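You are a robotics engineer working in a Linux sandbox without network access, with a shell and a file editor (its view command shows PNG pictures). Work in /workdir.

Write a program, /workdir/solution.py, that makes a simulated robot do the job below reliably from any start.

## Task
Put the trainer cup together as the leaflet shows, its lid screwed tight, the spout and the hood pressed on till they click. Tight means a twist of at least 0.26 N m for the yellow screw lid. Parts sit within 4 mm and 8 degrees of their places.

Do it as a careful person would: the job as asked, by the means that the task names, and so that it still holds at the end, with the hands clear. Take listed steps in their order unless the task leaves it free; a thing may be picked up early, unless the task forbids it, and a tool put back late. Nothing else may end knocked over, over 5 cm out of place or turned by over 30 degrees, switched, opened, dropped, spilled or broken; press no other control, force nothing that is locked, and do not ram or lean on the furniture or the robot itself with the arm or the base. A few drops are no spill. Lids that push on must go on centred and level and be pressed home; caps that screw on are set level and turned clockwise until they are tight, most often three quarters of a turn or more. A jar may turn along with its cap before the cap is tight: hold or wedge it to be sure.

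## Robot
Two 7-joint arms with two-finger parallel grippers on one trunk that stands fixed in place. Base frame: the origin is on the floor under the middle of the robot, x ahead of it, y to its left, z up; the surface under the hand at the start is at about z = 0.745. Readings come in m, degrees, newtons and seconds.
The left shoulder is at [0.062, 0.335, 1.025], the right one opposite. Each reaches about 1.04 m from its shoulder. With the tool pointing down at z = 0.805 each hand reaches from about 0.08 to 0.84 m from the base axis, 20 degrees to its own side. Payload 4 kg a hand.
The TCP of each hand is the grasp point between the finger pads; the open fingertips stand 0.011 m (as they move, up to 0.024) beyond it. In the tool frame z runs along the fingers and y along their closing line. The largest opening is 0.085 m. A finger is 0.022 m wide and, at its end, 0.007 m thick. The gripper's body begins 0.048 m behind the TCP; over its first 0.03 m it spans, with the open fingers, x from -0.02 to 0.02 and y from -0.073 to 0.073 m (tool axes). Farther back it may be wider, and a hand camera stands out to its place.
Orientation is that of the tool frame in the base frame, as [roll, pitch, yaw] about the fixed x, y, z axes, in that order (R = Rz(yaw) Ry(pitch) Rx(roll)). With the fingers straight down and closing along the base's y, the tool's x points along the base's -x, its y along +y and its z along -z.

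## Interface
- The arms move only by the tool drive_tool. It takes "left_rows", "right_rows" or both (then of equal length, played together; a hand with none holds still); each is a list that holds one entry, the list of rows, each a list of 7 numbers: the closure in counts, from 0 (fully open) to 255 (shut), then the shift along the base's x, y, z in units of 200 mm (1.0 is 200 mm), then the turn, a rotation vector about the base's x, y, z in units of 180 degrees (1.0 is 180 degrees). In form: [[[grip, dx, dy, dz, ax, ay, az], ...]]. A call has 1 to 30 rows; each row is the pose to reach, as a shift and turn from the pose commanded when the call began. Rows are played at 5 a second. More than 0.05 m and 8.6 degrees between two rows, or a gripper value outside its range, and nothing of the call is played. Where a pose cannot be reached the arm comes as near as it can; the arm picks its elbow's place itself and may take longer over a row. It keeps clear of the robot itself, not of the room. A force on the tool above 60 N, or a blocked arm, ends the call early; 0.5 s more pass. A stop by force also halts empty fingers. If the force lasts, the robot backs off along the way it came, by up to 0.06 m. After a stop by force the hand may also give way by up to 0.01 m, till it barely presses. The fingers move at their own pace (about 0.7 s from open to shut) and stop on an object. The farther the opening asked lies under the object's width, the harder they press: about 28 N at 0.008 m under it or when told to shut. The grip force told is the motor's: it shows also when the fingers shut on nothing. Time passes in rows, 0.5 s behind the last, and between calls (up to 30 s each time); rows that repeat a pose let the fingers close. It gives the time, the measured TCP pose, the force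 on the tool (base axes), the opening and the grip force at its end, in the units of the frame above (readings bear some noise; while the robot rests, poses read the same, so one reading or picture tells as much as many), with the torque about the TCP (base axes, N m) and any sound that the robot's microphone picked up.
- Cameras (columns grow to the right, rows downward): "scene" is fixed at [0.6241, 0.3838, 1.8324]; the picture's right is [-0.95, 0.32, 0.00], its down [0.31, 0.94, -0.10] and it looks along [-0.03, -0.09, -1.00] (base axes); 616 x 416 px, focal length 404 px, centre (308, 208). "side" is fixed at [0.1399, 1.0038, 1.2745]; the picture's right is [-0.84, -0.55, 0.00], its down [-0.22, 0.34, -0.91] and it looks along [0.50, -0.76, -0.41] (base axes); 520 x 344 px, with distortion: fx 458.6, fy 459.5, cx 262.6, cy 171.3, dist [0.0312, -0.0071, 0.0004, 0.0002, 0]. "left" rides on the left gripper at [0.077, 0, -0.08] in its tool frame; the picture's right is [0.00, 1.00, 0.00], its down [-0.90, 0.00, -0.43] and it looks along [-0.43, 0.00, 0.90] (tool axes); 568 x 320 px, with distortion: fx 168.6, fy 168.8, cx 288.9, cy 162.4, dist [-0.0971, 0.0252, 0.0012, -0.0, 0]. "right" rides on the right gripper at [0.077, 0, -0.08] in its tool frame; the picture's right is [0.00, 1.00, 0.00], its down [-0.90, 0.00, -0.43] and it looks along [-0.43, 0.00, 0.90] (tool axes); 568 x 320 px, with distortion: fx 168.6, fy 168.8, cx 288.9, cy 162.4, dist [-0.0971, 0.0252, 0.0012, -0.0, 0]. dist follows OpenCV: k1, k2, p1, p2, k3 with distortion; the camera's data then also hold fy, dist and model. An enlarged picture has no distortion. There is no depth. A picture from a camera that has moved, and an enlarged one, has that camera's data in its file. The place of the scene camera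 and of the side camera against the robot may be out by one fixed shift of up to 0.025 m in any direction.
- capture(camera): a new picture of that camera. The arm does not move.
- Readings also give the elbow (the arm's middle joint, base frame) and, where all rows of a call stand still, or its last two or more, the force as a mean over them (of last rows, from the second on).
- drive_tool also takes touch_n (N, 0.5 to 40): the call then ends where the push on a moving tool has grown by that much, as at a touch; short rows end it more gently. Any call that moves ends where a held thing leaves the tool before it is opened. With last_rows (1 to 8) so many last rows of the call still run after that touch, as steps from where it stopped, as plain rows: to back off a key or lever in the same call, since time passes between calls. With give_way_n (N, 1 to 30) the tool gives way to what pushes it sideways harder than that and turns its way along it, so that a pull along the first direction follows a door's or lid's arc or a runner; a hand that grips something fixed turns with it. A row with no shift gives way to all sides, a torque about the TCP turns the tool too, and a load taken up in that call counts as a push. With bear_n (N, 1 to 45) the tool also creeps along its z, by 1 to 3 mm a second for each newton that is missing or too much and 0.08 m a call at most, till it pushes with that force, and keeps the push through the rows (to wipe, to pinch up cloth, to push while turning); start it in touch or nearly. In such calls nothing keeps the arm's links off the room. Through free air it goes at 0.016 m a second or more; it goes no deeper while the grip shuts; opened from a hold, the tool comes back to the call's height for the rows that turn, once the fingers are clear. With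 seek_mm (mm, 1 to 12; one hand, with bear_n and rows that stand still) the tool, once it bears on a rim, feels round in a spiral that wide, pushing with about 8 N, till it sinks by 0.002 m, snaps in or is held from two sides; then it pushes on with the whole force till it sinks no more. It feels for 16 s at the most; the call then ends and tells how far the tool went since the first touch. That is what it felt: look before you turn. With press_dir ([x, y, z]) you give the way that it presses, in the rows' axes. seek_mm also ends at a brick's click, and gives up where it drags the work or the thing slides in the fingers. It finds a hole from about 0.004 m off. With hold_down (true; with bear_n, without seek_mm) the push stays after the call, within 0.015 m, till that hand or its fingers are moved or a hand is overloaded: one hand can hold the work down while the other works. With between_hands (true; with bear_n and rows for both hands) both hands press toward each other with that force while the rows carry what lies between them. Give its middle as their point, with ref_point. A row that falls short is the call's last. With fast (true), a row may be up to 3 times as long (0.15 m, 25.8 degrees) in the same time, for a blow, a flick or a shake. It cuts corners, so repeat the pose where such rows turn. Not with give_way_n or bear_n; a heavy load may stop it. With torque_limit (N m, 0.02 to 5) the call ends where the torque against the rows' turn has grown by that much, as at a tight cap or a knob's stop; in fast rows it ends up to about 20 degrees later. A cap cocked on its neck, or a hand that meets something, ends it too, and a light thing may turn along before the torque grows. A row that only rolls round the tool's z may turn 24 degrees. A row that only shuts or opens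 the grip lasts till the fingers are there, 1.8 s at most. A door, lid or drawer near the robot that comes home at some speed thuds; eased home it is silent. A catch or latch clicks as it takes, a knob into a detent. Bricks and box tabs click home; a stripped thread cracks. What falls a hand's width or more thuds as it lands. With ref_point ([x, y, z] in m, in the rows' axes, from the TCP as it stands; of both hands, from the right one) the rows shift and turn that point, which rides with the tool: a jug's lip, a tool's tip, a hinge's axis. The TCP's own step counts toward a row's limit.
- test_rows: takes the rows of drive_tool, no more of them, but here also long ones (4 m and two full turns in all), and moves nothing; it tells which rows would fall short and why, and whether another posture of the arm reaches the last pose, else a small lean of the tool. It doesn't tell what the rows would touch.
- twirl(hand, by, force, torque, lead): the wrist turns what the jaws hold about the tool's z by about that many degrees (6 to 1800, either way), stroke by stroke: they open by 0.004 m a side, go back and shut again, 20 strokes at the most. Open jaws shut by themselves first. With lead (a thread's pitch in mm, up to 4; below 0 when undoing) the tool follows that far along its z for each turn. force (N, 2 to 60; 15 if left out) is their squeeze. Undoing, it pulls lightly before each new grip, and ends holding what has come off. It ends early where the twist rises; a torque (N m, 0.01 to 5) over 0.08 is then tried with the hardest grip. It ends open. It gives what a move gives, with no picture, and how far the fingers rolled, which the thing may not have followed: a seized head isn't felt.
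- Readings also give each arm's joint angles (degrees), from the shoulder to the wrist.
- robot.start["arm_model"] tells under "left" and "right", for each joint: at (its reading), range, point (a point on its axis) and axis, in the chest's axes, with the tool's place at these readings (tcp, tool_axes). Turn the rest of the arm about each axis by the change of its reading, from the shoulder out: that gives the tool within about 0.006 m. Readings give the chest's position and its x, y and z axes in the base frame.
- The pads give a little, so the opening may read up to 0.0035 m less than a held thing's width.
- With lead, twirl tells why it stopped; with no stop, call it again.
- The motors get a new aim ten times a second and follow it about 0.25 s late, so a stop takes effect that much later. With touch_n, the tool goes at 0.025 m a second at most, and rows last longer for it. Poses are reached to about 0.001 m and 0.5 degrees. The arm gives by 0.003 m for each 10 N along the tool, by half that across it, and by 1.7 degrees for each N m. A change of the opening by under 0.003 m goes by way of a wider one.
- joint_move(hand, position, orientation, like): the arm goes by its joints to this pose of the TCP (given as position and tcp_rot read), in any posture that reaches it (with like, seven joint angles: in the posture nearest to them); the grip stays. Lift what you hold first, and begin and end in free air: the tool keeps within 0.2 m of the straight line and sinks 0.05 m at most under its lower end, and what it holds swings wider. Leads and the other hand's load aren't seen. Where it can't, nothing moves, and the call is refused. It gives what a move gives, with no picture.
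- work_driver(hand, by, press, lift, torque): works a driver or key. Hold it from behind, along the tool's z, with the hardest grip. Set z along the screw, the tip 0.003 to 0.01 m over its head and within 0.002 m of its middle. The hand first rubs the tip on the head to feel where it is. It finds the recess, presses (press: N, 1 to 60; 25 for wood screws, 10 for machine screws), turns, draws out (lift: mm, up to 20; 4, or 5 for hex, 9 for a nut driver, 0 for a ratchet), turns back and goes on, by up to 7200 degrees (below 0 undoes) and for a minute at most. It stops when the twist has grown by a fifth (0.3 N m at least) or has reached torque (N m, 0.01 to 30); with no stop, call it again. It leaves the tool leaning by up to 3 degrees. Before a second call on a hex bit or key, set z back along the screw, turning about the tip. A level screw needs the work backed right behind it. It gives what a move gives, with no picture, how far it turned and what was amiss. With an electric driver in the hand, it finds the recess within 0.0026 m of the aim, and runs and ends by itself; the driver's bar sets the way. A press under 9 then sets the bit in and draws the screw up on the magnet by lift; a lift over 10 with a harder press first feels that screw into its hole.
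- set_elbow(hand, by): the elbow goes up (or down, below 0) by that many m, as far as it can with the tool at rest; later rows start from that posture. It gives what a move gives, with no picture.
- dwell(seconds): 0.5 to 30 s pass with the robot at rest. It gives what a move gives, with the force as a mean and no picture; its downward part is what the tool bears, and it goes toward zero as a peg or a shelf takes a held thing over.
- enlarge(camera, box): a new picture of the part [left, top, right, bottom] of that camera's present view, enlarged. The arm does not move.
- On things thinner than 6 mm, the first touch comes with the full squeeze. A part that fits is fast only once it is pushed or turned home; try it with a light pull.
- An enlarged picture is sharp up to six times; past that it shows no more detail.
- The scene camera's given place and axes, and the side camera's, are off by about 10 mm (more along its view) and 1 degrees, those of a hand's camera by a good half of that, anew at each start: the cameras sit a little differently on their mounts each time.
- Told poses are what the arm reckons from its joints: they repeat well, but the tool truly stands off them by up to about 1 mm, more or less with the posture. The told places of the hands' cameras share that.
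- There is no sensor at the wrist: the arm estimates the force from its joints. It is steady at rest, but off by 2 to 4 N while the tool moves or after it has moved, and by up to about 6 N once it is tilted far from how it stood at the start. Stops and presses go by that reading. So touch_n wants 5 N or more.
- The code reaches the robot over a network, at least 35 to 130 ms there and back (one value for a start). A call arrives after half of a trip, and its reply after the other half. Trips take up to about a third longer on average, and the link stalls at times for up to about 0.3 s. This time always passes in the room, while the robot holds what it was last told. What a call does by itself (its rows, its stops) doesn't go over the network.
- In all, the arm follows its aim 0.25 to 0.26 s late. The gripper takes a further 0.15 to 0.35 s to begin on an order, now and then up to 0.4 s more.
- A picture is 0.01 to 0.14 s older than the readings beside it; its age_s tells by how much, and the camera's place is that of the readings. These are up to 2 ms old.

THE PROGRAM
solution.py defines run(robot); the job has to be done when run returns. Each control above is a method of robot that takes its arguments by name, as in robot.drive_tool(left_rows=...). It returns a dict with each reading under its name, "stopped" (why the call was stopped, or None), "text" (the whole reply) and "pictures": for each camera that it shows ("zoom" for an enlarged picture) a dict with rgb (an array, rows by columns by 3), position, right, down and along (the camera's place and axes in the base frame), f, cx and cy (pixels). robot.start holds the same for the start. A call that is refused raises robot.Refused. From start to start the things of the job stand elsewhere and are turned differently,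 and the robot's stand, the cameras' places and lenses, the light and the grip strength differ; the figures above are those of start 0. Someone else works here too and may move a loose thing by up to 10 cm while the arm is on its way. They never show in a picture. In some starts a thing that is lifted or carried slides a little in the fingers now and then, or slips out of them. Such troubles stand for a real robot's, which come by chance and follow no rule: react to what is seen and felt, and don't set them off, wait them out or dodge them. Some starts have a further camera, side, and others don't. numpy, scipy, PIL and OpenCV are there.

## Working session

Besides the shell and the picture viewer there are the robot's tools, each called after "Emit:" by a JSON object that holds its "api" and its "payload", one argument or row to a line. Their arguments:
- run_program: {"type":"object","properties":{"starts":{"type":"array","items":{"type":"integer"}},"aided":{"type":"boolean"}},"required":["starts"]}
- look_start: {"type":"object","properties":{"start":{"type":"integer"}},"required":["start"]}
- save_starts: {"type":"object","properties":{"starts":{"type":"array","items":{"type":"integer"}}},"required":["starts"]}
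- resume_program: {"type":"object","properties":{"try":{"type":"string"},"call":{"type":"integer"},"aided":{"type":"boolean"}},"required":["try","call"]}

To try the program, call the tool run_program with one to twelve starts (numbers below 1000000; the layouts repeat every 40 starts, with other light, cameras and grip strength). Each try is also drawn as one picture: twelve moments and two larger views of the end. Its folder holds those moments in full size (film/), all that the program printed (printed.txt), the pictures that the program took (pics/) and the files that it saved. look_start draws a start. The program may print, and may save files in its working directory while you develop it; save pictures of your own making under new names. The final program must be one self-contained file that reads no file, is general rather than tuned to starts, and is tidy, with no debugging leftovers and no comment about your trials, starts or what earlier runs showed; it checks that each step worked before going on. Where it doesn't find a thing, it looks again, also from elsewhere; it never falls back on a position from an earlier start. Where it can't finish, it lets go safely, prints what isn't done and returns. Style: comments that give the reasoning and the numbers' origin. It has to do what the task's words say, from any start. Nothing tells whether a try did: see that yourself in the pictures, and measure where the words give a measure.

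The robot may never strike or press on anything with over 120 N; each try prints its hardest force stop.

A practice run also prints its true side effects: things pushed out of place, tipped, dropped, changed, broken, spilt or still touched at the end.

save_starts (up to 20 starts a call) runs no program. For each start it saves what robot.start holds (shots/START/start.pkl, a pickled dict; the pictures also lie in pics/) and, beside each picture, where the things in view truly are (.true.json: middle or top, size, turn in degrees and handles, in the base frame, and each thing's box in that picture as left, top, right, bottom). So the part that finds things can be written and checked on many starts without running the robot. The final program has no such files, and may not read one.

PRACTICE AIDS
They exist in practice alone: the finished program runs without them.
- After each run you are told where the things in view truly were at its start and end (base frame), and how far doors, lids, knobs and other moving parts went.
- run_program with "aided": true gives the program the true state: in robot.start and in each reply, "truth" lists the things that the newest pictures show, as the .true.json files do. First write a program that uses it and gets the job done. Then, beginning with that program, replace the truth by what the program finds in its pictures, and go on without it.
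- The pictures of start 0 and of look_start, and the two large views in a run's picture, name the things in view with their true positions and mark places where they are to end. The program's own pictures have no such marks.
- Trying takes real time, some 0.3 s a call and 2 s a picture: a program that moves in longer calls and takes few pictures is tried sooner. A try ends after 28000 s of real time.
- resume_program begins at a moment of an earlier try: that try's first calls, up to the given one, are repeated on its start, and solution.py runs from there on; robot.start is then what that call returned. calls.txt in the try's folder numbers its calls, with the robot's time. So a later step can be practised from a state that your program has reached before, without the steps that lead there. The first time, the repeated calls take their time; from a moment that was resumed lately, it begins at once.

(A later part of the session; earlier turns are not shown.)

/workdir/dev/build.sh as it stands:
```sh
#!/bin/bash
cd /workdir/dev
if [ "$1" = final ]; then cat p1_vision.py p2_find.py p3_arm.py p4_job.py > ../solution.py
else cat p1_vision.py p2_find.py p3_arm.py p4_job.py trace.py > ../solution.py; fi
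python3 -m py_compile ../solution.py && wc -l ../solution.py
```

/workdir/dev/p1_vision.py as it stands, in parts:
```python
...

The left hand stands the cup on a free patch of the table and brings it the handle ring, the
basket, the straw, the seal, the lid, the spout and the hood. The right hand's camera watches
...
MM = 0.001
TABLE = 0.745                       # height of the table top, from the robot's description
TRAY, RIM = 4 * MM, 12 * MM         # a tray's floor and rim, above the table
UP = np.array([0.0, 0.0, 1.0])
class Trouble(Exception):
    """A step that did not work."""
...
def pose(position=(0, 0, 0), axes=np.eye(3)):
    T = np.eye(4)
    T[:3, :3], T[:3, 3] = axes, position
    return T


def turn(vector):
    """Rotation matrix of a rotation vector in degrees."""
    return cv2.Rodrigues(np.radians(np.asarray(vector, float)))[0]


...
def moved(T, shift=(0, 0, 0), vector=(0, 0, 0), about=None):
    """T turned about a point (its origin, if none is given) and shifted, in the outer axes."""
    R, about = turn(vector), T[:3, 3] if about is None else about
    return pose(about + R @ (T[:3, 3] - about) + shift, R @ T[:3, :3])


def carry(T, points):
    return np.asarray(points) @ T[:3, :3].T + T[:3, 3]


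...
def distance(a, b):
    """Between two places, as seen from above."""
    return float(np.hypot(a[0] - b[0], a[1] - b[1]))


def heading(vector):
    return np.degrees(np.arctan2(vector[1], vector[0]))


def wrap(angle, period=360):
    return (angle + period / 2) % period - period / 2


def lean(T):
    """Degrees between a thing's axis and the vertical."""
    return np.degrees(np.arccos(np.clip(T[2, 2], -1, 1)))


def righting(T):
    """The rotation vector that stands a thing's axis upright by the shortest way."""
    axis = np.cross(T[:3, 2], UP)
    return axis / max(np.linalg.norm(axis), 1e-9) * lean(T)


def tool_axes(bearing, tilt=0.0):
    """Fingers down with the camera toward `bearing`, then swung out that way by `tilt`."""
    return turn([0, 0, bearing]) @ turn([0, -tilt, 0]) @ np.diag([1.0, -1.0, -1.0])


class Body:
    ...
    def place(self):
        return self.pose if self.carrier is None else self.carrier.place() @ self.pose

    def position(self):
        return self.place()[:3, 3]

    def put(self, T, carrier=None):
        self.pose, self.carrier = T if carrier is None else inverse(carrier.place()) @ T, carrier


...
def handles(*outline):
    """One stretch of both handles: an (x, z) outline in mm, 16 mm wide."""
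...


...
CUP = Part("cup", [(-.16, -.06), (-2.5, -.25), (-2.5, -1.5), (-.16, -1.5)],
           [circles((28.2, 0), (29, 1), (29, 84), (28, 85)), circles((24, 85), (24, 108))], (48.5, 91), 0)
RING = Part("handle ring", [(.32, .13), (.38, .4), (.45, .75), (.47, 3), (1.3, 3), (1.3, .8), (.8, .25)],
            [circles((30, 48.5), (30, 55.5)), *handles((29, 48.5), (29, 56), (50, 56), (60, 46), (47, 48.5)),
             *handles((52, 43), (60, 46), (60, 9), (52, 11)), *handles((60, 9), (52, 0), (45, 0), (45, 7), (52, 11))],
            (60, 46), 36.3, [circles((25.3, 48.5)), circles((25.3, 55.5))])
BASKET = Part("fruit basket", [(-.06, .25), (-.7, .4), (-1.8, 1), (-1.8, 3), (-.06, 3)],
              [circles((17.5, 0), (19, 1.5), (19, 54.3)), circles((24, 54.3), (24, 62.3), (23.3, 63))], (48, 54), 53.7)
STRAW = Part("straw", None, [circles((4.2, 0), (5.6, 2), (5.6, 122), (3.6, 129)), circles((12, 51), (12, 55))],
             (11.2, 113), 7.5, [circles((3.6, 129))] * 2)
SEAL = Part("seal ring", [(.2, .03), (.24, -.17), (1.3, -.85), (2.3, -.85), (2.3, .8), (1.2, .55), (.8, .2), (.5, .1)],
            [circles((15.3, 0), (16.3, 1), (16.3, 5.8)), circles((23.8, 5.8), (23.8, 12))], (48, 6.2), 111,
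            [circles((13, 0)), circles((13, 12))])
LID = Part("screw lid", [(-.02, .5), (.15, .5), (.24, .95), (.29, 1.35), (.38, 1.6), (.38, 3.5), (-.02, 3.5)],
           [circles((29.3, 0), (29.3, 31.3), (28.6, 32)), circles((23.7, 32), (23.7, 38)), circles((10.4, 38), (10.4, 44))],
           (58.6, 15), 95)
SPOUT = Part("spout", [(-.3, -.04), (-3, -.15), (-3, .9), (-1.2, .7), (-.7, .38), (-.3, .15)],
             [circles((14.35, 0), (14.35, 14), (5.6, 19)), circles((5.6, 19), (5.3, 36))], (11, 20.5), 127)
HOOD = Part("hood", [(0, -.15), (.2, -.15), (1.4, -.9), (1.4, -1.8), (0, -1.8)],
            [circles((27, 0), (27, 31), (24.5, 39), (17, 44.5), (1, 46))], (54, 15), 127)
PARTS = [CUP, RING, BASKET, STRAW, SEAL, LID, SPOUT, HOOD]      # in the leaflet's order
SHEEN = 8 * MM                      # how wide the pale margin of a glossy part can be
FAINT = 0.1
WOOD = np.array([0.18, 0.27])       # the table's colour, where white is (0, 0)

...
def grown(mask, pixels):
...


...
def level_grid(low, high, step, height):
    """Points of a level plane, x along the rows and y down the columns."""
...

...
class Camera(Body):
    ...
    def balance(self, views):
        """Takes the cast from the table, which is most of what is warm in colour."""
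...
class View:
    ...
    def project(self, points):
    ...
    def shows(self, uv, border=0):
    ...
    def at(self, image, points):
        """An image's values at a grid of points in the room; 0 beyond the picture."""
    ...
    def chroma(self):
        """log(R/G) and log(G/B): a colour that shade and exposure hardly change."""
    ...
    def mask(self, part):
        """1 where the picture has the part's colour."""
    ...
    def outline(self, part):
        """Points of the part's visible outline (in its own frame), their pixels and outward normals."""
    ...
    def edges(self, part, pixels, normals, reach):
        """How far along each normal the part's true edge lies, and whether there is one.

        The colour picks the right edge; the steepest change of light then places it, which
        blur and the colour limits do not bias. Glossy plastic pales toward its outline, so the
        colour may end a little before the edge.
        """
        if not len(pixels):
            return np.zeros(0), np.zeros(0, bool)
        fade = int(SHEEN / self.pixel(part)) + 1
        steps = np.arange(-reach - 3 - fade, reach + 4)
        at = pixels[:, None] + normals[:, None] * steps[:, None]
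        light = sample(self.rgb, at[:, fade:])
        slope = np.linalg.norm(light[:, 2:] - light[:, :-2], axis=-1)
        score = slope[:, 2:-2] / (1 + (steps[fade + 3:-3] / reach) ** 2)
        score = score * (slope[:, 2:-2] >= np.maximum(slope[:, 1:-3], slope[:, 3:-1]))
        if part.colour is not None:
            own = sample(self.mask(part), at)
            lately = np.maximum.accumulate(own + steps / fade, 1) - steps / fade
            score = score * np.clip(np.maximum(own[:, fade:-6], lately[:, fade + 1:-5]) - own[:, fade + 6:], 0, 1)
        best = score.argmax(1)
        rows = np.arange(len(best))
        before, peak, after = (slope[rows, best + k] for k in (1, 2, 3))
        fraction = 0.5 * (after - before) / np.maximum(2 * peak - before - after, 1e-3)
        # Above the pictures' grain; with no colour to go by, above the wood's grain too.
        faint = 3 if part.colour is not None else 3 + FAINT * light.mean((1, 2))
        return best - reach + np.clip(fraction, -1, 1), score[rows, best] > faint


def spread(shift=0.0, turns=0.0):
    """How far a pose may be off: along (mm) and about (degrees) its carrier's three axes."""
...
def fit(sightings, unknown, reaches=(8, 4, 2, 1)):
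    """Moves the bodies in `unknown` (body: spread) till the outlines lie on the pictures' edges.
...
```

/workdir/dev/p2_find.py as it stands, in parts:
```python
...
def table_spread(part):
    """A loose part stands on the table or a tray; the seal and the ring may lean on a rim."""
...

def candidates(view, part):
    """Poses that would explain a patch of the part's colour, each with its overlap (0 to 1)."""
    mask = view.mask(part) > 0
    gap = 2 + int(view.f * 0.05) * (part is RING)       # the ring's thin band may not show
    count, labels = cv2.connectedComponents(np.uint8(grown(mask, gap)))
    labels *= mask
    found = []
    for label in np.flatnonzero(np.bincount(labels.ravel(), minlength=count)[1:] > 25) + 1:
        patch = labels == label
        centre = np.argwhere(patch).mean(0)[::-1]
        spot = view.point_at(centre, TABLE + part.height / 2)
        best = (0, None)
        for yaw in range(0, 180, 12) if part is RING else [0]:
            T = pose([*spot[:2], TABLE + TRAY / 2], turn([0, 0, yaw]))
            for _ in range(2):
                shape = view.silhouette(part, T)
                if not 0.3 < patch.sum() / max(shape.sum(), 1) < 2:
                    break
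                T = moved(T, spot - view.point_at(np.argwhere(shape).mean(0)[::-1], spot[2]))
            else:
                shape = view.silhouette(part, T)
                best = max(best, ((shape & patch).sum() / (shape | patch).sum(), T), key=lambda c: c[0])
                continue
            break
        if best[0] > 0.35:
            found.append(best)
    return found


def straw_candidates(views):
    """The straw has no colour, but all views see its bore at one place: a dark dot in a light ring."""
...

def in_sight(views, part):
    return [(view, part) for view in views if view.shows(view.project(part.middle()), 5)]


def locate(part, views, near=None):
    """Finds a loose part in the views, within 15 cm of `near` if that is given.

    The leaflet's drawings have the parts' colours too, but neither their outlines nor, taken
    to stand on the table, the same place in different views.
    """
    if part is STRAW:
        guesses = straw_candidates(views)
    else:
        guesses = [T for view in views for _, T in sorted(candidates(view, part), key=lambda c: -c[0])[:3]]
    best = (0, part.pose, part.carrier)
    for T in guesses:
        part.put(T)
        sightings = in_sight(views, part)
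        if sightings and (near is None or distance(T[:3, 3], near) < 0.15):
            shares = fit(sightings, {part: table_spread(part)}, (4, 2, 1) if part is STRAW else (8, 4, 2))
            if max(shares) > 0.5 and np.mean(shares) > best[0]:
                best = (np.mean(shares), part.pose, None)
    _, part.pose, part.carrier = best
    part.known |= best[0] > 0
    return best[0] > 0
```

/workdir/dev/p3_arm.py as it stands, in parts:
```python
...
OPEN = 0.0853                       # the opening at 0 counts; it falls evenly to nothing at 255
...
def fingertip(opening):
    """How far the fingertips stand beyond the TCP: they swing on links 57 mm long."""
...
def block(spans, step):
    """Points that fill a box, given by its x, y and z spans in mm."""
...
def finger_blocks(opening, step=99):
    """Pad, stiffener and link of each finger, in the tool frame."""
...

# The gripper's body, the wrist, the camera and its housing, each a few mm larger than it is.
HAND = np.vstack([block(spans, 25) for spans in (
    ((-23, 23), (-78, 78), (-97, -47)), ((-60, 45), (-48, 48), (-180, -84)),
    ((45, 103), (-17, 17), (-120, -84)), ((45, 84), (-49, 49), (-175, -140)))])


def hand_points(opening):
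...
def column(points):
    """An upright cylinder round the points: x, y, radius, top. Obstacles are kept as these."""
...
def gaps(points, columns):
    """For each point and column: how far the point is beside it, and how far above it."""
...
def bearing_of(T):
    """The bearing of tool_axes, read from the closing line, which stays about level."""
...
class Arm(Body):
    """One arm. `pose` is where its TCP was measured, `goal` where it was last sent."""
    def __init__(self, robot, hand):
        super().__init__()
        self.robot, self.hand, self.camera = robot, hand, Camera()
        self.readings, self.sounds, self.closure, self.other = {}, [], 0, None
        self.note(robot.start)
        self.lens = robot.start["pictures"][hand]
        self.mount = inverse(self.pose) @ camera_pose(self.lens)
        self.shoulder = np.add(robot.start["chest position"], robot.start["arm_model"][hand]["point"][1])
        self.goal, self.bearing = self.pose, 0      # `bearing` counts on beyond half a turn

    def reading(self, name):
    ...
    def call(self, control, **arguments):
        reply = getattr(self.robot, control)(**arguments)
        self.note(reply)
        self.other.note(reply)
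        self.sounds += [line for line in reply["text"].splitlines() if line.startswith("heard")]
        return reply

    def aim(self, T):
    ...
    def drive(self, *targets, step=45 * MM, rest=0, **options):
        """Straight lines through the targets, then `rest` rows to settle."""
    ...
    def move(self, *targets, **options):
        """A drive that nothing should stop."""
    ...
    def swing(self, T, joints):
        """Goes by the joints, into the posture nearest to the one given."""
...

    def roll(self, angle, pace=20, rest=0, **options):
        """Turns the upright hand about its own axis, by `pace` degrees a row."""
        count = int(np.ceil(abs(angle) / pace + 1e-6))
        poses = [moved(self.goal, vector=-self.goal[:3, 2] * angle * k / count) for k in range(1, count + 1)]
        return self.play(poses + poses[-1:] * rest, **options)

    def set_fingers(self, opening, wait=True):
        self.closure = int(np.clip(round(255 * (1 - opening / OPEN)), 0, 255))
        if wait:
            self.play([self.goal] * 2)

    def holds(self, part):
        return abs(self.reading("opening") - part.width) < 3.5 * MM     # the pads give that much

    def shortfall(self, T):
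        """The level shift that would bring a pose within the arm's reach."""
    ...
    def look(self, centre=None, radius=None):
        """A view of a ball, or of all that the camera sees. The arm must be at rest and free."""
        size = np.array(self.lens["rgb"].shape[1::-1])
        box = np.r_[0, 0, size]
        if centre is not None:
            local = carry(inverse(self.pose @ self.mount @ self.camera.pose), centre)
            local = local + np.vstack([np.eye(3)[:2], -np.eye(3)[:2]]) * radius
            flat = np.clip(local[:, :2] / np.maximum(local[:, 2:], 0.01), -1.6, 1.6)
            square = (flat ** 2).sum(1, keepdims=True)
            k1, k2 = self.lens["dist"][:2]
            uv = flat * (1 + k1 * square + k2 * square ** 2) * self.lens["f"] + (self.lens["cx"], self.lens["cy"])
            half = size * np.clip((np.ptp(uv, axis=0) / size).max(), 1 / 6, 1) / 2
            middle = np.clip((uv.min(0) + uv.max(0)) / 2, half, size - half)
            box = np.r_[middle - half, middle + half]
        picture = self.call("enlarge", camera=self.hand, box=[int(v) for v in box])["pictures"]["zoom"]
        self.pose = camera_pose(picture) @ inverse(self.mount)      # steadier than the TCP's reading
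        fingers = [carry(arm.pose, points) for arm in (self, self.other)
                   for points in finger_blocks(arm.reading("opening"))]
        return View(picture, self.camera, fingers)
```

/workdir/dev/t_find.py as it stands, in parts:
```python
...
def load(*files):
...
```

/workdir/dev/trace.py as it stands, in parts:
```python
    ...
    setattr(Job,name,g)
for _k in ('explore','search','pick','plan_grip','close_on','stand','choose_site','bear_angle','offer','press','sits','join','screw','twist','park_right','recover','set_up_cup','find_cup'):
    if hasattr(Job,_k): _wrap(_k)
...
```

View /tmp/a.png

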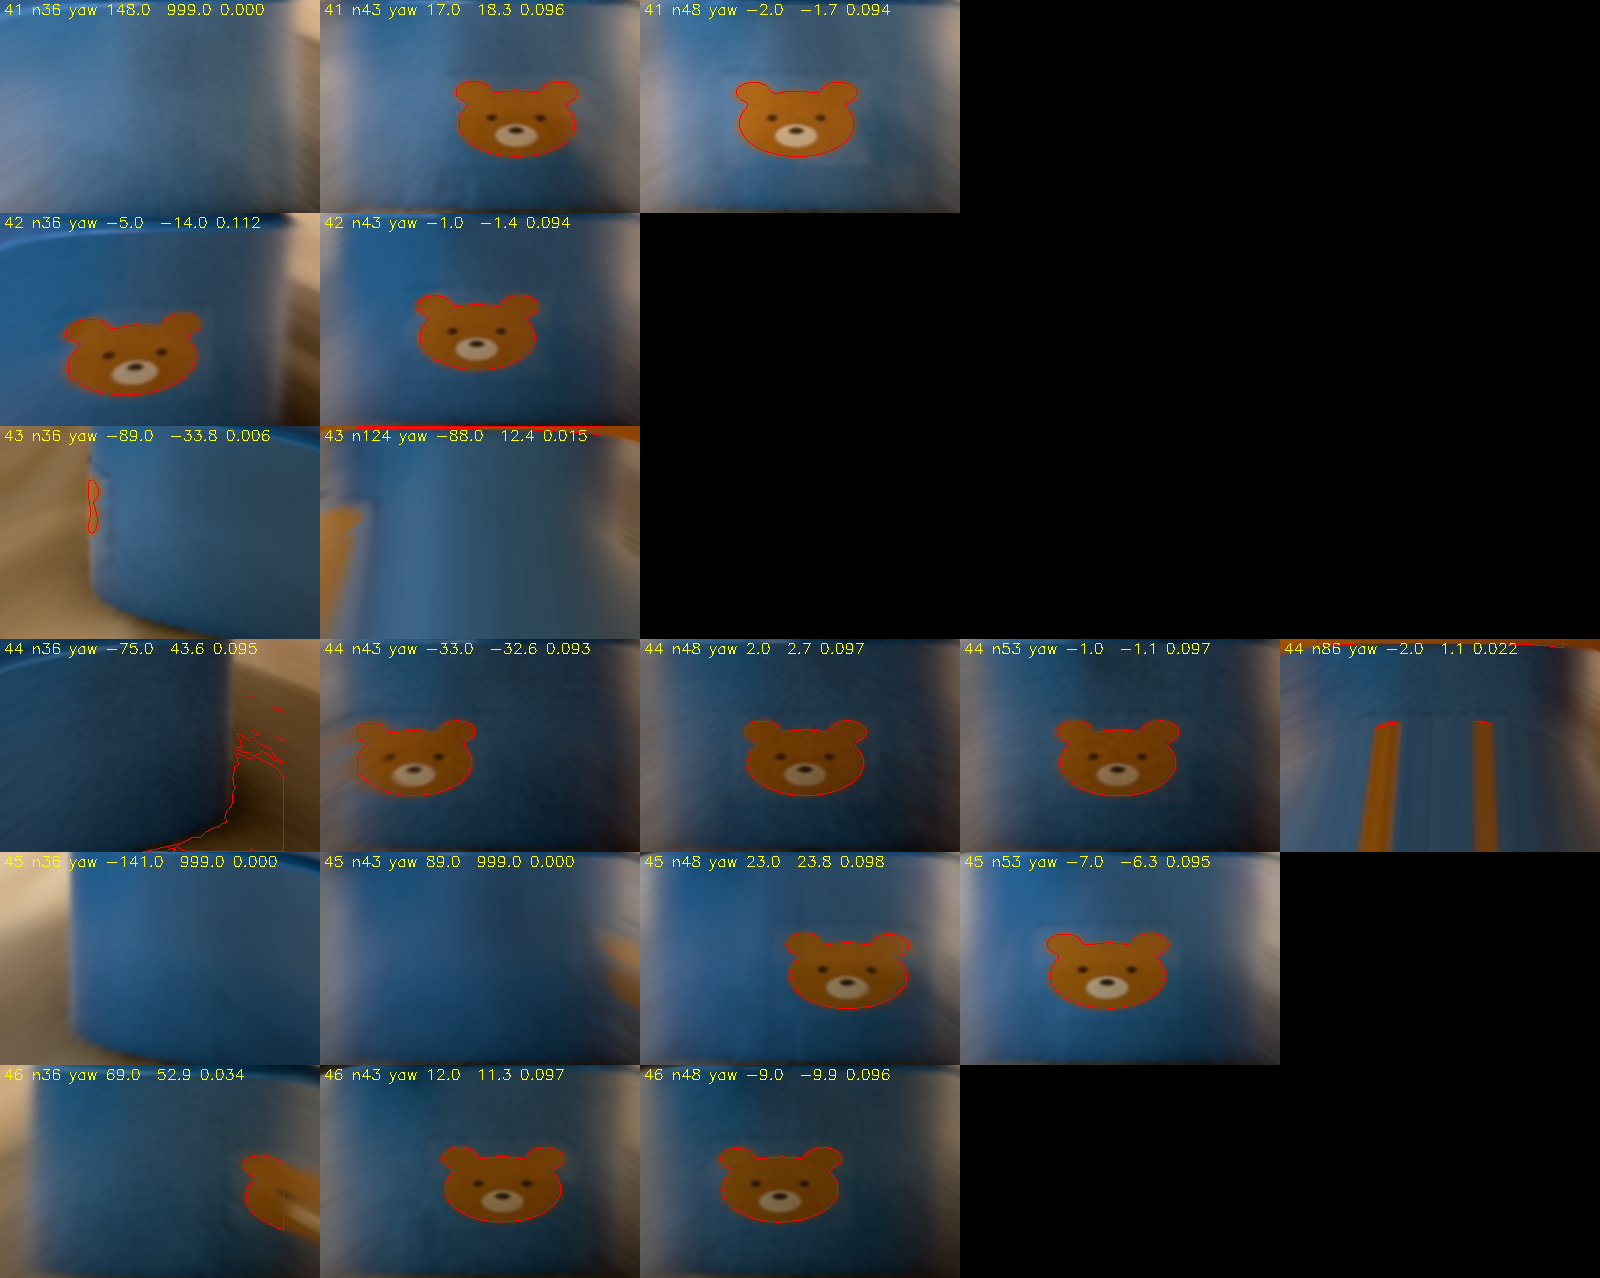

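```bash
cd /workdir && python3 - <<'EOF'
p='/workdir/dev/p1_vision.py'; s=open(p).read()
s=s.replace("FAINT = 0.1\n","").replace("3 + FAINT * light.mean((1, 2))","3 + 0.06 * light.mean((1, 2))")
open(p,'w').write(s)

p='/workdir/dev/p2_find.py'; s=open(p).read()
old=s[s.index("def in_sight"):]
new='''def in_sight(views, part):
    return [(view, part) for view in views
            if view.shows(view.project(part.middle()), 5) and len(view.outline(part)[0]) >= 15]


def locate(part, views, near=None):
    """Finds a loose part in the views, within 15 cm of `near` if that is given.

    The leaflet's drawings have the parts' colours too, but neither their outlines nor, taken
    to stand on the table, the same place in different views.
    """
    if part is STRAW:
        guesses = straw_candidates(views)
    else:
        guesses = [T for view in views for _, T in sorted(candidates(view, part), key=lambda c: -c[0])[:3]]
    best = (0, part.pose, part.carrier)
    for T in guesses:
        part.put(T)
        sightings = in_sight(views, part)
        if sightings and (near is None or distance(T[:3, 3], near) < 0.15):
            shares = fit(sightings, {part: table_spread(part)}, (4, 2, 1) if part is STRAW else (8, 4, 2))
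            # Chance edges fit up to half of the straw's outline, so it needs several good views.
            enough = len(shares) >= 3 and np.mean(shares) > 0.54 if part is STRAW else max(shares) > 0.5
            if enough and np.mean(shares) > best[0]:
                ground(part, 0, TRAY)
                best = (np.mean(shares), part.pose, None)
    _, part.pose, part.carrier = best
    part.known |= best[0] > 0
    return best[0] > 0

'''
s=s.replace(old,new)
s=s.replace('''def candidates(view, part):''','''def ground(part, low=TRAY / 2, high=TRAY / 2):
    """Brings a loose part's lowest point to between those heights above the table."""
    if part is not STRAW:
        lowest = carry(part.pose, part.points)[:, 2].min() - TABLE
        part.pose = moved(part.pose, UP * (np.clip(lowest, low, high) - lowest))


def candidates(view, part):''')
open(p,'w').write(s)

p='/workdir/dev/p3_arm.py'; s=open(p).read()
s=s.replace('''# The gripper's body, the wrist, the camera and its housing, each a few mm larger than it is.
HAND = np.vstack([block(spans, 25) for spans in (
    ((-23, 23), (-78, 78), (-97, -47)), ((-60, 45), (-48, 48), (-180, -84)),
    ((45, 103), (-17, 17), (-120, -84)), ((45, 84), (-49, 49), (-175, -140)))])
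''','''# The gripper's body, its base, the camera, its housing and the wrist, each a few mm too large.
HAND = np.vstack([block(spans, 25) for spans in (
    ((-23, 23), (-78, 78), (-97, -47)), ((-60, 45), (-48, 48), (-180, -84)),
    ((45, 103), (-17, 17), (-120, -84)), ((45, 84), (-49, 49), (-175, -140)))]
    + [block(((-55, 55), (-55, 55), (-360, -200)), 55)])
PALM = block(((-22, 22), (-45, 45), (-85, -47)), 99)    # what the hand's own camera sees of its body
''')
s=s.replace('''for points in finger_blocks(arm.reading("opening"))]
        return''','''for points in finger_blocks(arm.reading("opening")) + [PALM]]
        return''')
old=s[s.index("    def roll("):s.index("    def set_fingers")]
s=s.replace(old,'''    def roll(self, angle):
        """Turns the upright hand about the vertical."""
        count = int(np.ceil(abs(angle) / 90 + 1e-6))
        self.move(*[moved(self.goal, vector=UP * angle * k / count) for k in range(1, count + 1)], rest=1)

''')
s=s.replace('''        self.sounds += [line for line in reply["text"].splitlines() if line.startswith("heard")]
''','''        self.clicked |= any(line.startswith("heard") and ("snap" in line or "click" in line)
                            for line in reply["text"].splitlines())
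''').replace("self.readings, self.sounds, self.closure, self.other = {}, [], 0, None","self.readings, self.clicked, self.closure, self.other = {}, False, 0, None")
s=s.replace('''    def holds(self, part):''','''    def load(self):
        return next((part for part in PARTS if part.carrier is self), None)

    def holds(self, part):''')
open(p,'w').write(s)
EOF
cat > dev/p4_job.py <<'EOF'

# ---------------------------------------------------------------- the job

# Places and bearings of the left camera that take in the table from 0.39 m above it. The last
# one looks across the front strip, and its other bearing shows up the camera's mounting error.
SURVEY = [((0.64, 0.55), 30), ((0.64, 0.32), 0), ((0.64, 0.10), -30), ((0.46, 0.06), -90)]
WIDER = [((0.70, 0.70), 45), ((0.42, 0.50), 90), ((0.72, 0.32), 0), ((0.70, -0.08), -40), ((0.40, -0.05), -90)]
# The right hand waits beyond the table's things, or stands by, nearly level, with its elbow out.
PARKED = pose((0.32, -0.35, 1.0), tool_axes(30)), [0, 5, 0, 120, 0, 60, 30]
STANDBY = pose((0.40, -0.05, 1.0), tool_axes(90, 80)), [-35, 80, -70, 125, 60, -15, 45]
# From this posture the left arm reaches the whole table with its joints far from their ends.
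READY = pose((0.48, 0.40, 1.04), tool_axes(10)), [-10, 15, 0, 95, 0, 70, 0]
MATE = {RING: CUP, BASKET: CUP, STRAW: BASKET, SEAL: BASKET, LID: CUP, SPOUT: LID, HOOD: LID}
PITCH, TURNS = 4, 540               # the lid's thread: mm a turn, and degrees down to its seat
TWIST = 0.4                         # N m: the task's 0.26, and as much as the reading may be off
PLAY = 14 * MM                      # how much wider than a part the fingers stand round it
LEAFLET = np.array([np.cos(np.radians(36)), 0, -np.sin(np.radians(36))])    # it leans back so far


def grip_pose(part, bearing, tilt=0):
    """The TCP's pose with the part's axis 8 mm inside the pads, and their end at part.tips."""
    T = part.place()
    axes = turn(-righting(T)) @ tool_axes(bearing, tilt)
    height = part.tips + 8 * MM * np.cos(np.radians(tilt)) + 6 * MM * abs(np.sin(np.radians(tilt)))
    return pose(carry(T, UP * height) - axes[:, 2] * (fingertip(part.width) - 8 * MM), axes)


def held_spread(part):
    """The pads fix a part along their closing line; across it, it may slide and swing."""
    return spread((4, 0.4, 4), (1.5 if part in (SEAL, RING) else 0.6, 6, 6 if part is RING else 0))


def stack():
    return [part for part in PARTS if part is CUP or part.carrier is CUP]


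def stack_top():
    return max(carry(part.place(), part.points)[:, 2].max() for part in stack())


def askew():
    """Degrees by which the handles are off square to the bear, which lies toward the cup's -y."""
    return wrap(heading(RING.place()[:3, 0]) - heading(CUP.place()[:3, 0]), 180)


class Job:
    def __init__(self, robot):
        self.robot, self.left, self.right = robot, Arm(robot, "left"), Arm(robot, "right")
        self.left.other, self.right.other = self.right, self.left
        self.fixtures = []          # columns that are not parts: the straw's peg
        self.views = []             # the first survey
        self.site = None            # where the cup is put together
        self.watching = False       # whether the right hand is beside the cup
        self.origin = None          # where the part in the left hand was taken from
        self.turned = 0             # degrees that the lid has been turned

    # ------------------------------------------------------------ getting about

    def columns(self, without=None):
        return self.fixtures + [column(carry(part.place(), piece)) for part in PARTS for piece in part.pieces
                                if part.known and part is not without and part.carrier is not self.left]

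    def right_columns(self):
        """The right hand, from its fingers to its wrist, while it is low over the table."""
        sizes = [(0, 0.05, 0.03), (0.08, 0.08, 0.12), (0.16, 0.055, 0.09), (0.24, 0.05, 0.06), (0.32, 0.06, 0.08)]
        places = [carry(self.right.goal, -back * UP) for back, _, _ in sizes]
        return [[x, y, radius, z + above] for (x, y, z), (_, radius, above) in zip(places, sizes) if self.watching]

    def travel(self, target, rest=2):
        """Empty, the left hand keeps above any loose part; a load it carries low, in case it slips."""
        floor = TABLE + (RIM if self.left.load() else 0.10)
        self.left.travel(target, self.columns() + self.right_columns(), floor, rest)

    def withdraw(self):
        """Takes the empty left hand straight up and away, and its arm into its best posture."""
        left = self.left
        left.aim(left.pose)
        high = moved(left.goal, UP * max(READY[0][2, 3] - left.goal[2, 3], 0))
        left.drive(moved(left.goal, UP * 0.02), step=0.01)
        left.drive(moved(high, left.shortfall(high)))
        left.swing(*READY)

    def park_right(self):
        if self.watching:
            self.right.travel(STANDBY[0], self.columns(), TABLE, rest=0)
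            self.watching = False
            self.right.swing(*PARKED)

    def hold_pose(self, back=0.0):
        """The right hand round the cup, its fingers midway up the gaps inside the handles."""
        across = 90 + (wrap(heading(RING.place()[:3, 0]), 180) if RING.carrier is CUP else 0)
        axes = tool_axes(across, 80)    # 10 degrees down keeps the wrist off the table
        return pose(CUP.position() + UP * 63 * MM - axes[:, 2] * (6 * MM + back), axes)

    def watch(self):
        """Brings the right camera to where it sees the whole cup from the side."""
        if not self.watching:
            self.right.swing(*STANDBY)
            self.watching = True
        target = self.hold_pose(back=0.10)
        if distance(target[:3, 3], self.right.position()) > 0.01:
            self.right.set_fingers(CUP.radius * 2 + 10 * MM, wait=False)
            self.right.travel(target, self.columns(), TABLE, rest=3)

    def over_cup(self, bearing, rest=2):
        self.travel(pose([*CUP.position()[:2], stack_top() + 0.045], tool_axes(bearing)), rest)

    # ------------------------------------------------------------ finding things

    def survey(self, places):
        views = []
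        for (x, y), bearing in places:
            axes = tool_axes(bearing, 8)
            self.travel(pose((x, y, TABLE + 0.39) - axes @ self.left.mount[:3, 3], axes), rest=3)
            views += [self.left.look(), self.left.look(np.array([x - 0.03, y, TABLE]), 0.22)]
        return views

    def calibrate(self, sightings):
        """Parts on a table of known height, seen from several sides, tell how the camera sits."""
        parts = dict.fromkeys(part for _, part in sightings)
        for part in parts:
            ground(part, *(0, 0) * (part is CUP))
        unknown = {part: spread((15, 15, 0.3)) if part is CUP else table_spread(part) for part in parts}
        fit(sightings, {self.left.camera: spread(5, 0.5), **unknown})

    def explore(self):
        self.right.swing(*PARKED)
        self.left.swing(*READY)
        self.views = self.survey(SURVEY)
        self.left.camera.balance(self.views)
        found = [part for part in PARTS if part is not STRAW and locate(part, self.views)]
        if len(found) < 3:
            raise Trouble("the parts are not on the table")
        self.sightings = [sighting for part in found for sighting in in_sight(self.views, part)]
        self.calibrate(self.sightings)
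        for part in PARTS:
            if not part.known and not locate(part, self.views):
                self.search(part)
        self.fixtures = [[*STRAW.position()[:2], 4 * MM, TABLE + 0.04]]

    def search(self, part):
        """Looks for a part from above its last place, and then over the whole table."""
        x, y = part.position()[:2]
        nearby = [((x + 0.12, y + 0.03), 15), ((x + 0.06, y - 0.08), -45)] if part.known else []
        self.park_right()
        for places in (nearby, WIDER, SURVEY):
            if places and locate(part, self.survey(places)):
                return
        raise Trouble(f"the {part.name} is nowhere to be seen")

    def close_up(self, part):
        return self.left.look(part.middle(), np.hypot(part.radius, part.height / 2) + 8 * MM)

    def measure(self, part, reaches=(8, 4, 2, 1)):
        """A close look at a part that stands free. False if it is not where it was."""
        before, loose = part.pose, part.carrier is None
        if loose:
            ground(part)
        if fit([(self.close_up(part), part)], {part: table_spread(part) if loose else spread(3, 5)}, reaches)[0] < 0.5:
            part.pose = before
            return False
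        if loose:
            ground(part, 0, TRAY)
        return True

    def glance(self, around):
        """A wide look for things near a place that someone has moved. Returns the view."""
        view = self.left.look()
        for part in PARTS:
            if part.carrier is None and part is not STRAW and distance(part.position(), around) < 0.25:
                before = part.pose
                if locate(part, [view], near=before[:3, 3]) and distance(part.position(), before[:3, 3]) < 0.012:
                    part.pose = before
        return view

    # ------------------------------------------------------------ picking up

    def rims(self, view, around):
        """Columns along the trays' rims near a place: where the wood ends at something pale."""
        grid = level_grid(around[:2] - 0.06, around[:2] + 0.06, 2 * MM, TABLE + RIM * 0.7)
        coloured = np.any([view.mask(part) for part in PARTS if part is not STRAW], 0)
        pale = ~view.wood() & ~grown(coloured, 3) & (view.rgb.min(-1) > 0.25 * np.median(view.rgb))
        pale = cv2.morphologyEx(np.uint8(view.at(pale, grid) > 0.5), cv2.MORPH_OPEN, np.ones((3, 3)))
        wood = cv2.morphologyEx(np.uint8(view.at(view.wood(), grid) > 0.5), cv2.MORPH_OPEN, np.ones((3, 3)))
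        return [[x, y, 1.5 * MM, TABLE + RIM] for x, y, _ in grid[(pale > 0) & grown(wood, 3)][::2]]

    def plan_grip(self, part, extra=(), blocked=()):
        """The grip with the most room round the hand; tilted only as far as the reach demands."""
        columns = self.columns(without=part)[len(self.fixtures) * (part is STRAW):] + list(extra)
        if part is RING:
            columns += [column(carry(part.place(), piece)) for piece in part.pieces[1:]]
        columns = [c for c in columns if distance(c, part.position()) < 0.25]
        behind = np.array([part.position()[0] + 0.035, 0, TABLE])       # the leaflet may begin here
        points, outward = hand_points(part.width + PLAY), heading(part.position() - self.left.shoulder)
        best = (-np.inf, None)
        for tilt in (0, 10, 20, 30, 40, 50):
            for bearing in outward + np.arange(-120, 121, 10):
                grip = grip_pose(part, bearing, tilt)
                if self.left.reaches(grip, moved(grip, UP * 0.09)):
                    hand = carry(grip, points)
                    room = min(np.maximum(*gaps(hand, columns)).min(initial=0.012),
                               ((behind - hand[points[:, 2] < -0.045]) @ LEAFLET).min())
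                    failed = sum(abs(wrap(bearing - b, 180)) < 35 for b in blocked)
                    score = room / MM - 0.2 * tilt - 0.02 * abs(bearing - outward) - 15 * failed
                    best = max(best, (score, grip), key=lambda choice: choice[0])
        if best[1] is None:
            raise Trouble(f"the {part.name} is out of reach")
        return best[1]

    def pick(self, part):
        left, blocked = self.left, []
        for _ in range(6):
            grip = self.plan_grip(part)
            crowded = np.maximum(*gaps(carry(grip, hand_points(OPEN)), self.right_columns())).min(initial=1) < 0.04
            if crowded and part.carrier is None:
                self.park_right()
            left.set_fingers(part.width + PLAY, wait=False)
            self.travel(moved(grip, UP * 0.09))
            before = part.position()
            view = self.glance(before)
            left.aim(left.pose)
            if distance(part.position(), before) > 0.02:
                continue
            if not self.measure(part):
                self.search(part)
                continue
            grip = self.plan_grip(part, self.rims(view, part.position()) if part.tips < RIM else [], blocked)
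            if abs(wrap(bearing_of(grip) - left.bearing)) > 25:
                self.travel(moved(grip, UP * 0.09), rest=0)
            left.move(moved(grip, UP * 0.07), moved(grip, UP * (part.height - part.tips + 8 * MM)), step=0.03)
            if left.drive(grip, step=5 * MM, rest=2, touch_n=6):
                blocked.append(bearing_of(grip))
            elif self.close_on(part):
                return
            left.move(moved(left.goal, UP * 0.06), step=0.025)
        raise Trouble(f"the {part.name} could not be picked up")

    def close_on(self, part):
        """A last look, since the part may have been moved; then the fingers shut and lift it."""
        left = self.left
        if not self.measure(part, (6, 3, 1.5, 1)):
            return False
        axis = left.pose[:3, :3].T @ part.place()[:3, 2]
        wanted = grip_pose(part, bearing_of(left.pose), np.degrees(np.arctan2(axis[0], -axis[2])))
        error = wanted[:3, 3] - left.position()
        if np.linalg.norm(error) > 8 * MM:
            return False
        if np.linalg.norm(error) > 1.2 * MM:
            left.drive(moved(left.goal, error), step=5 * MM, rest=1, touch_n=6)
        left.set_fingers(part.width - 10 * MM)      # 8 mm under the width is the full squeeze
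        if not left.holds(part):
            left.set_fingers(part.width + PLAY)
            return False
        if part.carrier is None:
            self.origin = part.position()
        part.put(part.place(), left)
        part.pose = moved(part.pose, (0, -carry(part.pose, part.pivot)[1], 0))      # the pads centre it
        left.move(moved(left.goal, UP * (0.05 if part is STRAW else 0.02)), step=0.012)
        return True

    # ------------------------------------------------------------ putting down

    def upright(self, part, foot, bearing):
        """The left hand's pose, with that bearing, that stands the held part upright on `foot`."""
        T = moved(self.left.pose, vector=righting(part.place()))
        T = moved(T, vector=UP * (bearing - bearing_of(T)))
        return moved(T, foot - carry(T, part.pose[:3, 3]))

    def choose_bearing(self, part, foot):
        """The fingers should close about along y, which the camera at the side judges worst."""
        bearings = np.arange(-165, 150, 15)
        if part is RING:    # its handles go along x, square to the bear
            level = moved(self.left.pose, vector=righting(part.place()))
            bearing = bearing_of(level) - heading(level[:3, :3] @ part.pose[:3, 0])
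            bearings = wrap(bearing + np.array([0, 180]) + 10) - 10
        cost = [np.linalg.norm(self.left.shortfall(self.upright(part, foot, b))) / MM * 20
                + abs(wrap(b, 180)) + abs(b) / 6 for b in bearings]
        return bearings[np.argmin(cost)]

    def release(self, part, carrier=None):
        self.left.set_fingers(part.width + PLAY)
        part.put(part.place(), carrier)

    def stand(self, part, foot):
        """Stands the held part on the table."""
        left, bearing = self.left, self.choose_bearing(part, foot)
        self.travel(self.upright(part, foot + UP * (0.06 if part is STRAW else 0.03), bearing))
        fit([(self.close_up(part), part)], {part: held_spread(part)})
        left.move(self.upright(part, foot + UP * (0.05 if part is STRAW else 0.015), bearing))
        left.drive(self.upright(part, foot - UP * 0.01, bearing), step=4 * MM, touch_n=6)
        self.release(part)
        part.put(moved(part.place(), UP * (foot[2] - part.position()[2]), righting(part.place())))

    # ------------------------------------------------------------ the cup

    def choose_site(self):
        """Bare wood near the robot, with room for the right hand to come in from the right."""
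        grid = level_grid((0.10, -0.05), (0.65, 0.50), 4 * MM, TABLE)
        wood = np.any([view.at(view.wood(), grid) > 0.5 for view in self.views], 0)
        wood = cv2.morphologyEx(np.uint8(wood), cv2.MORPH_CLOSE, np.ones((3, 3)))
        room = cv2.distanceTransform(np.pad(wood, 1), cv2.DIST_L2, 5)[1:-1, 1:-1] * 4 * MM
        for x, y, radius, _ in self.columns(without=CUP):
            room = np.minimum(room, np.hypot(grid[..., 0] - x, np.minimum(grid[..., 1] - y, 0)) - radius)
        x, y = grid[..., 0], grid[..., 1]
        score = np.minimum(room, 0.12) - 0.1 * np.abs(y - 0.21)
        score[(x < 0.275) | (x > 0.48) | (y < 0.15) | (y > 0.28)] = -1      # where both arms work well
        best = np.unravel_index(score.argmax(), score.shape)
        if room[best] < 0.045:
            raise Trouble("there is no free place for the cup")
        return grid[best]

    def place_cup(self):
        """Stands the cup on its site, and sets both cameras by it."""
        left, right = self.left, self.right
        if CUP.carrier is left or self.site is None or distance(CUP.position(), self.site) > 0.02:
            if CUP.carrier is not left:
                self.pick(CUP)
            self.site = self.choose_site()
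            self.stand(CUP, self.site)
        sightings = [sighting for sighting in self.sightings if sighting[1] is not CUP]
        for bearing in (-100, 80):
            self.over_cup(bearing, rest=3)
            sightings.append((left.look(CUP.middle(), 0.07), CUP))
        if min(fit(sightings[-2:], {CUP: table_spread(CUP)})) < 0.5:
            raise Trouble("the cup is not where it was put")
        self.calibrate(sightings)
        CUP.put(pose([*CUP.position()[:2], TABLE]))
        self.watch()
        right.camera.balance([right.look()])
        if fit([(right.look(CUP.middle(), 0.075), CUP)], {right.camera: spread(5, 0.5)}, (12, 6, 3, 1.5, 1))[0] < 0.5:
            raise Trouble("the right camera does not see the cup")

    def bear_angle(self):
        """Degrees from the cup's -y side to the bear on its label, or None if that is not in view."""
        view = self.right.look(CUP.middle(), 0.07)
        if fit([(view, CUP)], {CUP: spread((2, 1, 0))})[0] < 0.4:
            raise Trouble("the cup is not where it was")
        # The bear is 60 degrees wide and 22 to 54 mm up; it fills 0.3 of this patch.
        angle, height = np.meshgrid(np.radians(np.arange(-60, 61)), np.arange(20, 56) * MM)
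        surface = np.dstack([CUP.radius * np.sin(angle), -CUP.radius * np.cos(angle), height]) + CUP.position()
        brown = view.at(view.chroma()[..., 0] > 0.3, surface) > 0.5
        if brown.mean() < 0.02:
            return None
        middle = np.degrees(angle[brown].mean())
        return middle + np.sign(middle) * 100 * max(0.26 - brown.mean(), 0)     # part may be round the side

    def face_bear(self):
        """Turns the bear to the right camera, so that the right hand can get between the handles."""
        left = self.left
        for _ in range(7):
            angle = self.bear_angle()
            if angle is not None and abs(angle) < 4:
                return
            angle = 150 if angle is None else angle
            grip = grip_pose(CUP, angle / 2 - 10)
            left.set_fingers(CUP.width + PLAY, wait=False)
            if left.pose[2, 3] > grip[2, 3] + 0.01:
                self.over_cup(bearing_of(grip), rest=0)
                if left.drive(grip, step=5 * MM, rest=1, touch_n=6):
                    raise Trouble("the left hand cannot get round the cup")
            else:
                left.roll(bearing_of(grip) - left.bearing)
            left.set_fingers(CUP.width - 10 * MM)
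            left.roll(-angle)
            left.set_fingers(CUP.width + PLAY)
        raise Trouble("the cup's bear label was not found")

    def read_cup_turn(self):
        angle = self.bear_angle()
        if angle is None or abs(angle) > 30:
            raise Trouble("the cup has turned")
        ring = RING.place()
        CUP.put(pose(CUP.position(), turn(UP * angle)))
        RING.put(ring, RING.carrier)

    # ------------------------------------------------------------ joining a part to the cup

    def compare(self, part, limits):
        """Fits the part and the cup in both cameras at once, so that the cameras' errors cancel."""
        cameras = [self.left.camera, self.right.camera]
        before = {body: body.pose for body in (*cameras, CUP, part)}
        foot = part.position()
        low, high = TABLE + 0.045, max(foot[2] + min(part.height, 0.06), stack_top()) + 0.01
        views = [self.right.look(np.append(foot[:2], (low + high) / 2), max((high - low) / 2, 0.045)),
                 self.left.look((part.middle() * 2 + CUP.middle()) / 3, max(part.radius + 0.025, 0.055))]
        sightings = [(view, p) for p in [part] + [p for p in stack() if p not in (part, STRAW)] for view in views]
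        unknown = {part: limits, CUP: spread((3, 3, 0)), **{camera: spread(0.4, 0.15) for camera in cameras}}
        for reaches in ((8, 4, 2, 1), (20, 14, 10, 7, 4, 2, 1)):
            shares = fit(sightings, unknown, reaches)
            seen = max(shares[:2]) > 0.6 and shares[2] > 0.4
            for body in cameras if seen else before:
                body.pose = before[body]
            if seen:
                break
        return seen

    def seat_height(self, part):
        return part.seat + (PITCH * MM * max(TURNS - self.turned, 0) / 360 if part is LID else 0)

    def seat(self, part):
        """Where the part's foot comes to rest when it is put on."""
        return np.append(MATE[part].position()[:2], TABLE + self.seat_height(part))

    def offer(self, part, nudge):
        """Lines the held part up above its seat and lowers it. True if it went all the way."""
        left = self.left
        lift = UP * (stack_top() + 0.008 - self.seat(part)[2] - (0.048 if part is RING else 0))
        bearing = self.choose_bearing(part, self.seat(part))
        # It comes in higher at first, as it may have slid down in the fingers.
        self.travel(self.upright(part, self.seat(part) + lift + UP * 0.012, bearing), rest=3)
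        self.watch()
        if part is RING:
            self.read_cup_turn()
        for look in range(5):
            if not self.compare(part, held_spread(part)):
                raise Trouble(f"the {part.name} or the cup is not where it should be")
            left.aim(left.pose)
            if part is RING:
                bearing -= askew()
            off, tilt = distance(part.position(), self.seat(part) + nudge), lean(part.place())
            left.move(self.upright(part, self.seat(part) + lift + nudge, bearing), step=0.01, rest=2)
            if look and off < 2 * MM and tilt < 2:
                break
        home = self.upright(part, self.seat(part) + nudge, bearing)
        left.clicked = False
        left.drive(moved(home, -UP * 4 * MM), step=5 * MM, touch_n=6)
        if not left.holds(part):
            raise Trouble(f"the {part.name} has left the fingers")
        # The fingers may meet the flange before the straw or the seal is down; those then drop in.
        return left.pose[2, 3] - home[2, 3] < {STRAW: 8, SEAL: 4, SPOUT: 4, HOOD: 4}.get(part, 2.5) * MM

    def press(self):
        """Presses harder and harder, till the part clicks."""
        left = self.left
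        for force in (12, 20, 28):
            if not left.clicked:
                left.drive(left.goal, rest=4, bear_n=force)
        left.drive(left.pose)
        return left.clicked

    def sits(self, part):
        """Whether the part, let go, is in its place: well within the task's 4 mm and 8 degrees."""
        self.over_cup(self.left.bearing)
        self.watch()
        if part is RING:
            self.read_cup_turn()
        tilt = 0.5 if part is STRAW else 2.5     # only the straw's top shows, and its collar lies flat
        seen = self.compare(part, spread((2, 1.2, 3), (tilt, tilt, 6 if part is RING else 0)))
        miss = part.position() - self.seat(part)
        return (seen and np.hypot(*miss[:2]) < 3 * MM and abs(miss[2]) < 2.5 * MM and lean(part.place()) < 4
                and (part is not RING or abs(askew()) < 5))

    def join(self, part):
        if part.carrier is CUP and self.sits(part):
            return
        if part.carrier is not self.left:
            self.pick(part)
        for nudge in (0, 1.2, -1.2, 2.4, -2.4):     # along y, which the cameras judge worst
            if self.offer(part, np.array([0, nudge * MM, 0])) and (part not in (SPOUT, HOOD) or self.press()):
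                break
        else:
            raise Trouble(f"the {part.name} does not go on")
        self.release(part, CUP)
        if not self.sits(part):
            raise Trouble(f"the {part.name} does not sit right")

    # ------------------------------------------------------------ screwing the lid on

    def let_cup_go(self):
        if self.right.closure == 255:
            self.right.set_fingers(CUP.radius * 2 + 10 * MM)
            self.right.move(moved(self.right.goal, -0.10 * self.right.goal[:3, 2]), step=0.02, rest=2)

    def screw(self):
        left, right = self.left, self.right
        self.over_cup(135, rest=0)      # from here the wrist has the longest way clockwise
        self.watch()
        if not self.compare(LID, spread((1, 1, 2))):
            raise Trouble("the cup is not where it was")
        right.move(self.hold_pose(back=0.04), step=0.02)
        if right.drive(self.hold_pose(), step=5 * MM, rest=1, touch_n=8):
            right.move(self.hold_pose(back=0.10), step=0.02)
            raise Trouble("the right hand cannot get round the cup")
        right.set_fingers(0)
        if abs(right.reading("opening") - 2 * CUP.radius) > 3.5 * MM:
            raise Trouble("the right hand has not got hold of the cup")
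        left.set_fingers(LID.width + PLAY, wait=False)
        if left.drive(grip_pose(LID, 135), step=5 * MM, rest=1, touch_n=6):
            raise Trouble("the left hand cannot get round the lid")
        # The twist is only estimated, so the lid counts as tight once it has been reached twice running.
        stops = 0
        while stops < 2 and self.turned < TURNS + 120:
            reply = left.call("twirl", hand="left", by=max(TURNS - self.turned, 20), force=20, torque=TWIST, lead=PITCH)
            self.turned += max(reply["fingers rolled"], 1)
            stops = stops + 1 if "torque asked" in (reply["stopped"] or "") else 0
            if reply["stopped"] and not stops:
                raise Trouble(f"turning the lid ended early: {reply['stopped']}")
        self.turned = min(self.turned, TURNS + 60)
        LID.pose = pose([*LID.pose[:2, 3], self.seat_height(LID)])
        self.let_cup_go()
        self.withdraw()
        if stops < 2:
            raise Trouble("the lid does not get tight")
        self.turned = TURNS
        if not self.sits(LID):
            raise Trouble("the lid is tight but not down on its seat")

    # ------------------------------------------------------------ the order of work

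    def recover(self):
        """After a mishap: frees the hands, and looks where the cup is now."""
        left, part = self.left, self.left.load()
        left.aim(left.pose)
        self.right.aim(self.right.pose)
        if part and not left.holds(part):
            part.put(pose([*part.position()[:2], TABLE]))
        elif part:
            left.drive(moved(left.goal, UP * 0.02), step=0.01)
            self.stand(part, self.origin)
        elif left.closure > 255 * (1 - left.reading("opening") / OPEN) + 10:
            left.set_fingers(left.reading("opening") + PLAY)
        self.let_cup_go()
        self.withdraw()
        if self.site is not None and CUP.carrier is None:
            x, y = CUP.position()[:2]
            before = CUP.pose
            if locate(CUP, self.survey([((x + 0.14, y + 0.03), 0)]), near=(x, y)) and distance(CUP.position(), (x, y)) > 0.005:
                before = pose([*CUP.position()[:2], TABLE], before[:3, :3])
            CUP.pose = before

    def steps(self):
        steps = [("finding the parts", self.explore), ("standing the cup", self.place_cup), ("turning the cup", self.face_bear)]
        for part in PARTS[1:]:
            steps.append((f"the {part.name}", lambda part=part: self.join(part)))
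            if part is LID:
                steps.append(("tightening the lid", self.screw))
        return steps

    def work(self):
        """Takes each step, up to four times. Returns the names of the steps that are not done."""
        steps = self.steps()
        for index, (name, step) in enumerate(steps):
            for attempt in range(4):
                try:
                    if attempt:
                        self.recover()
                        if name == "the handle ring" and RING.carrier is None:
                            self.watch()
                            self.face_bear()
                    step()
                    break
                except (Trouble, self.robot.Refused) as trouble:
                    print(f"{name}: {trouble}")
            else:
                return [name for name, _ in steps[index:]]
        return []


def run(robot):
    job = Job(robot)
    left_over = job.work()
    try:
        job.recover() if left_over else job.withdraw()
        job.park_right()
    except (Trouble, robot.Refused) as trouble:
        print("Clearing the hands:", trouble)
    print("Not done: " + ", ".join(left_over) if left_over else "The trainer cup is together.")
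EOF
sed -i "s/'set_up_cup','find_cup'/'place_cup','face_bear','withdraw'/" dev/trace.py && dev/build.sh && grep -ho " o[45][0-9].[0-9] g[0-9][0-9]" runs/02[01]_start*/trace.txt | awk '{print $2}' | sort | uniq -c | head -20; grep -l "g2[5-9]\|force.*2[5-9]\." runs/*/printed.txt | head
```

```text
1334 ../solution.py
      1 g25
     16 g26
      9 g27
     12 g28
      7 g29
      8 g30
      6 g31
     24 g32
     22 g33
     15 g34
     24 g35
      6 g36
     22 g37
     17 g38
     11 g39
     12 g40
      9 g41
      7 g42
     12 g43
      1 g44
```

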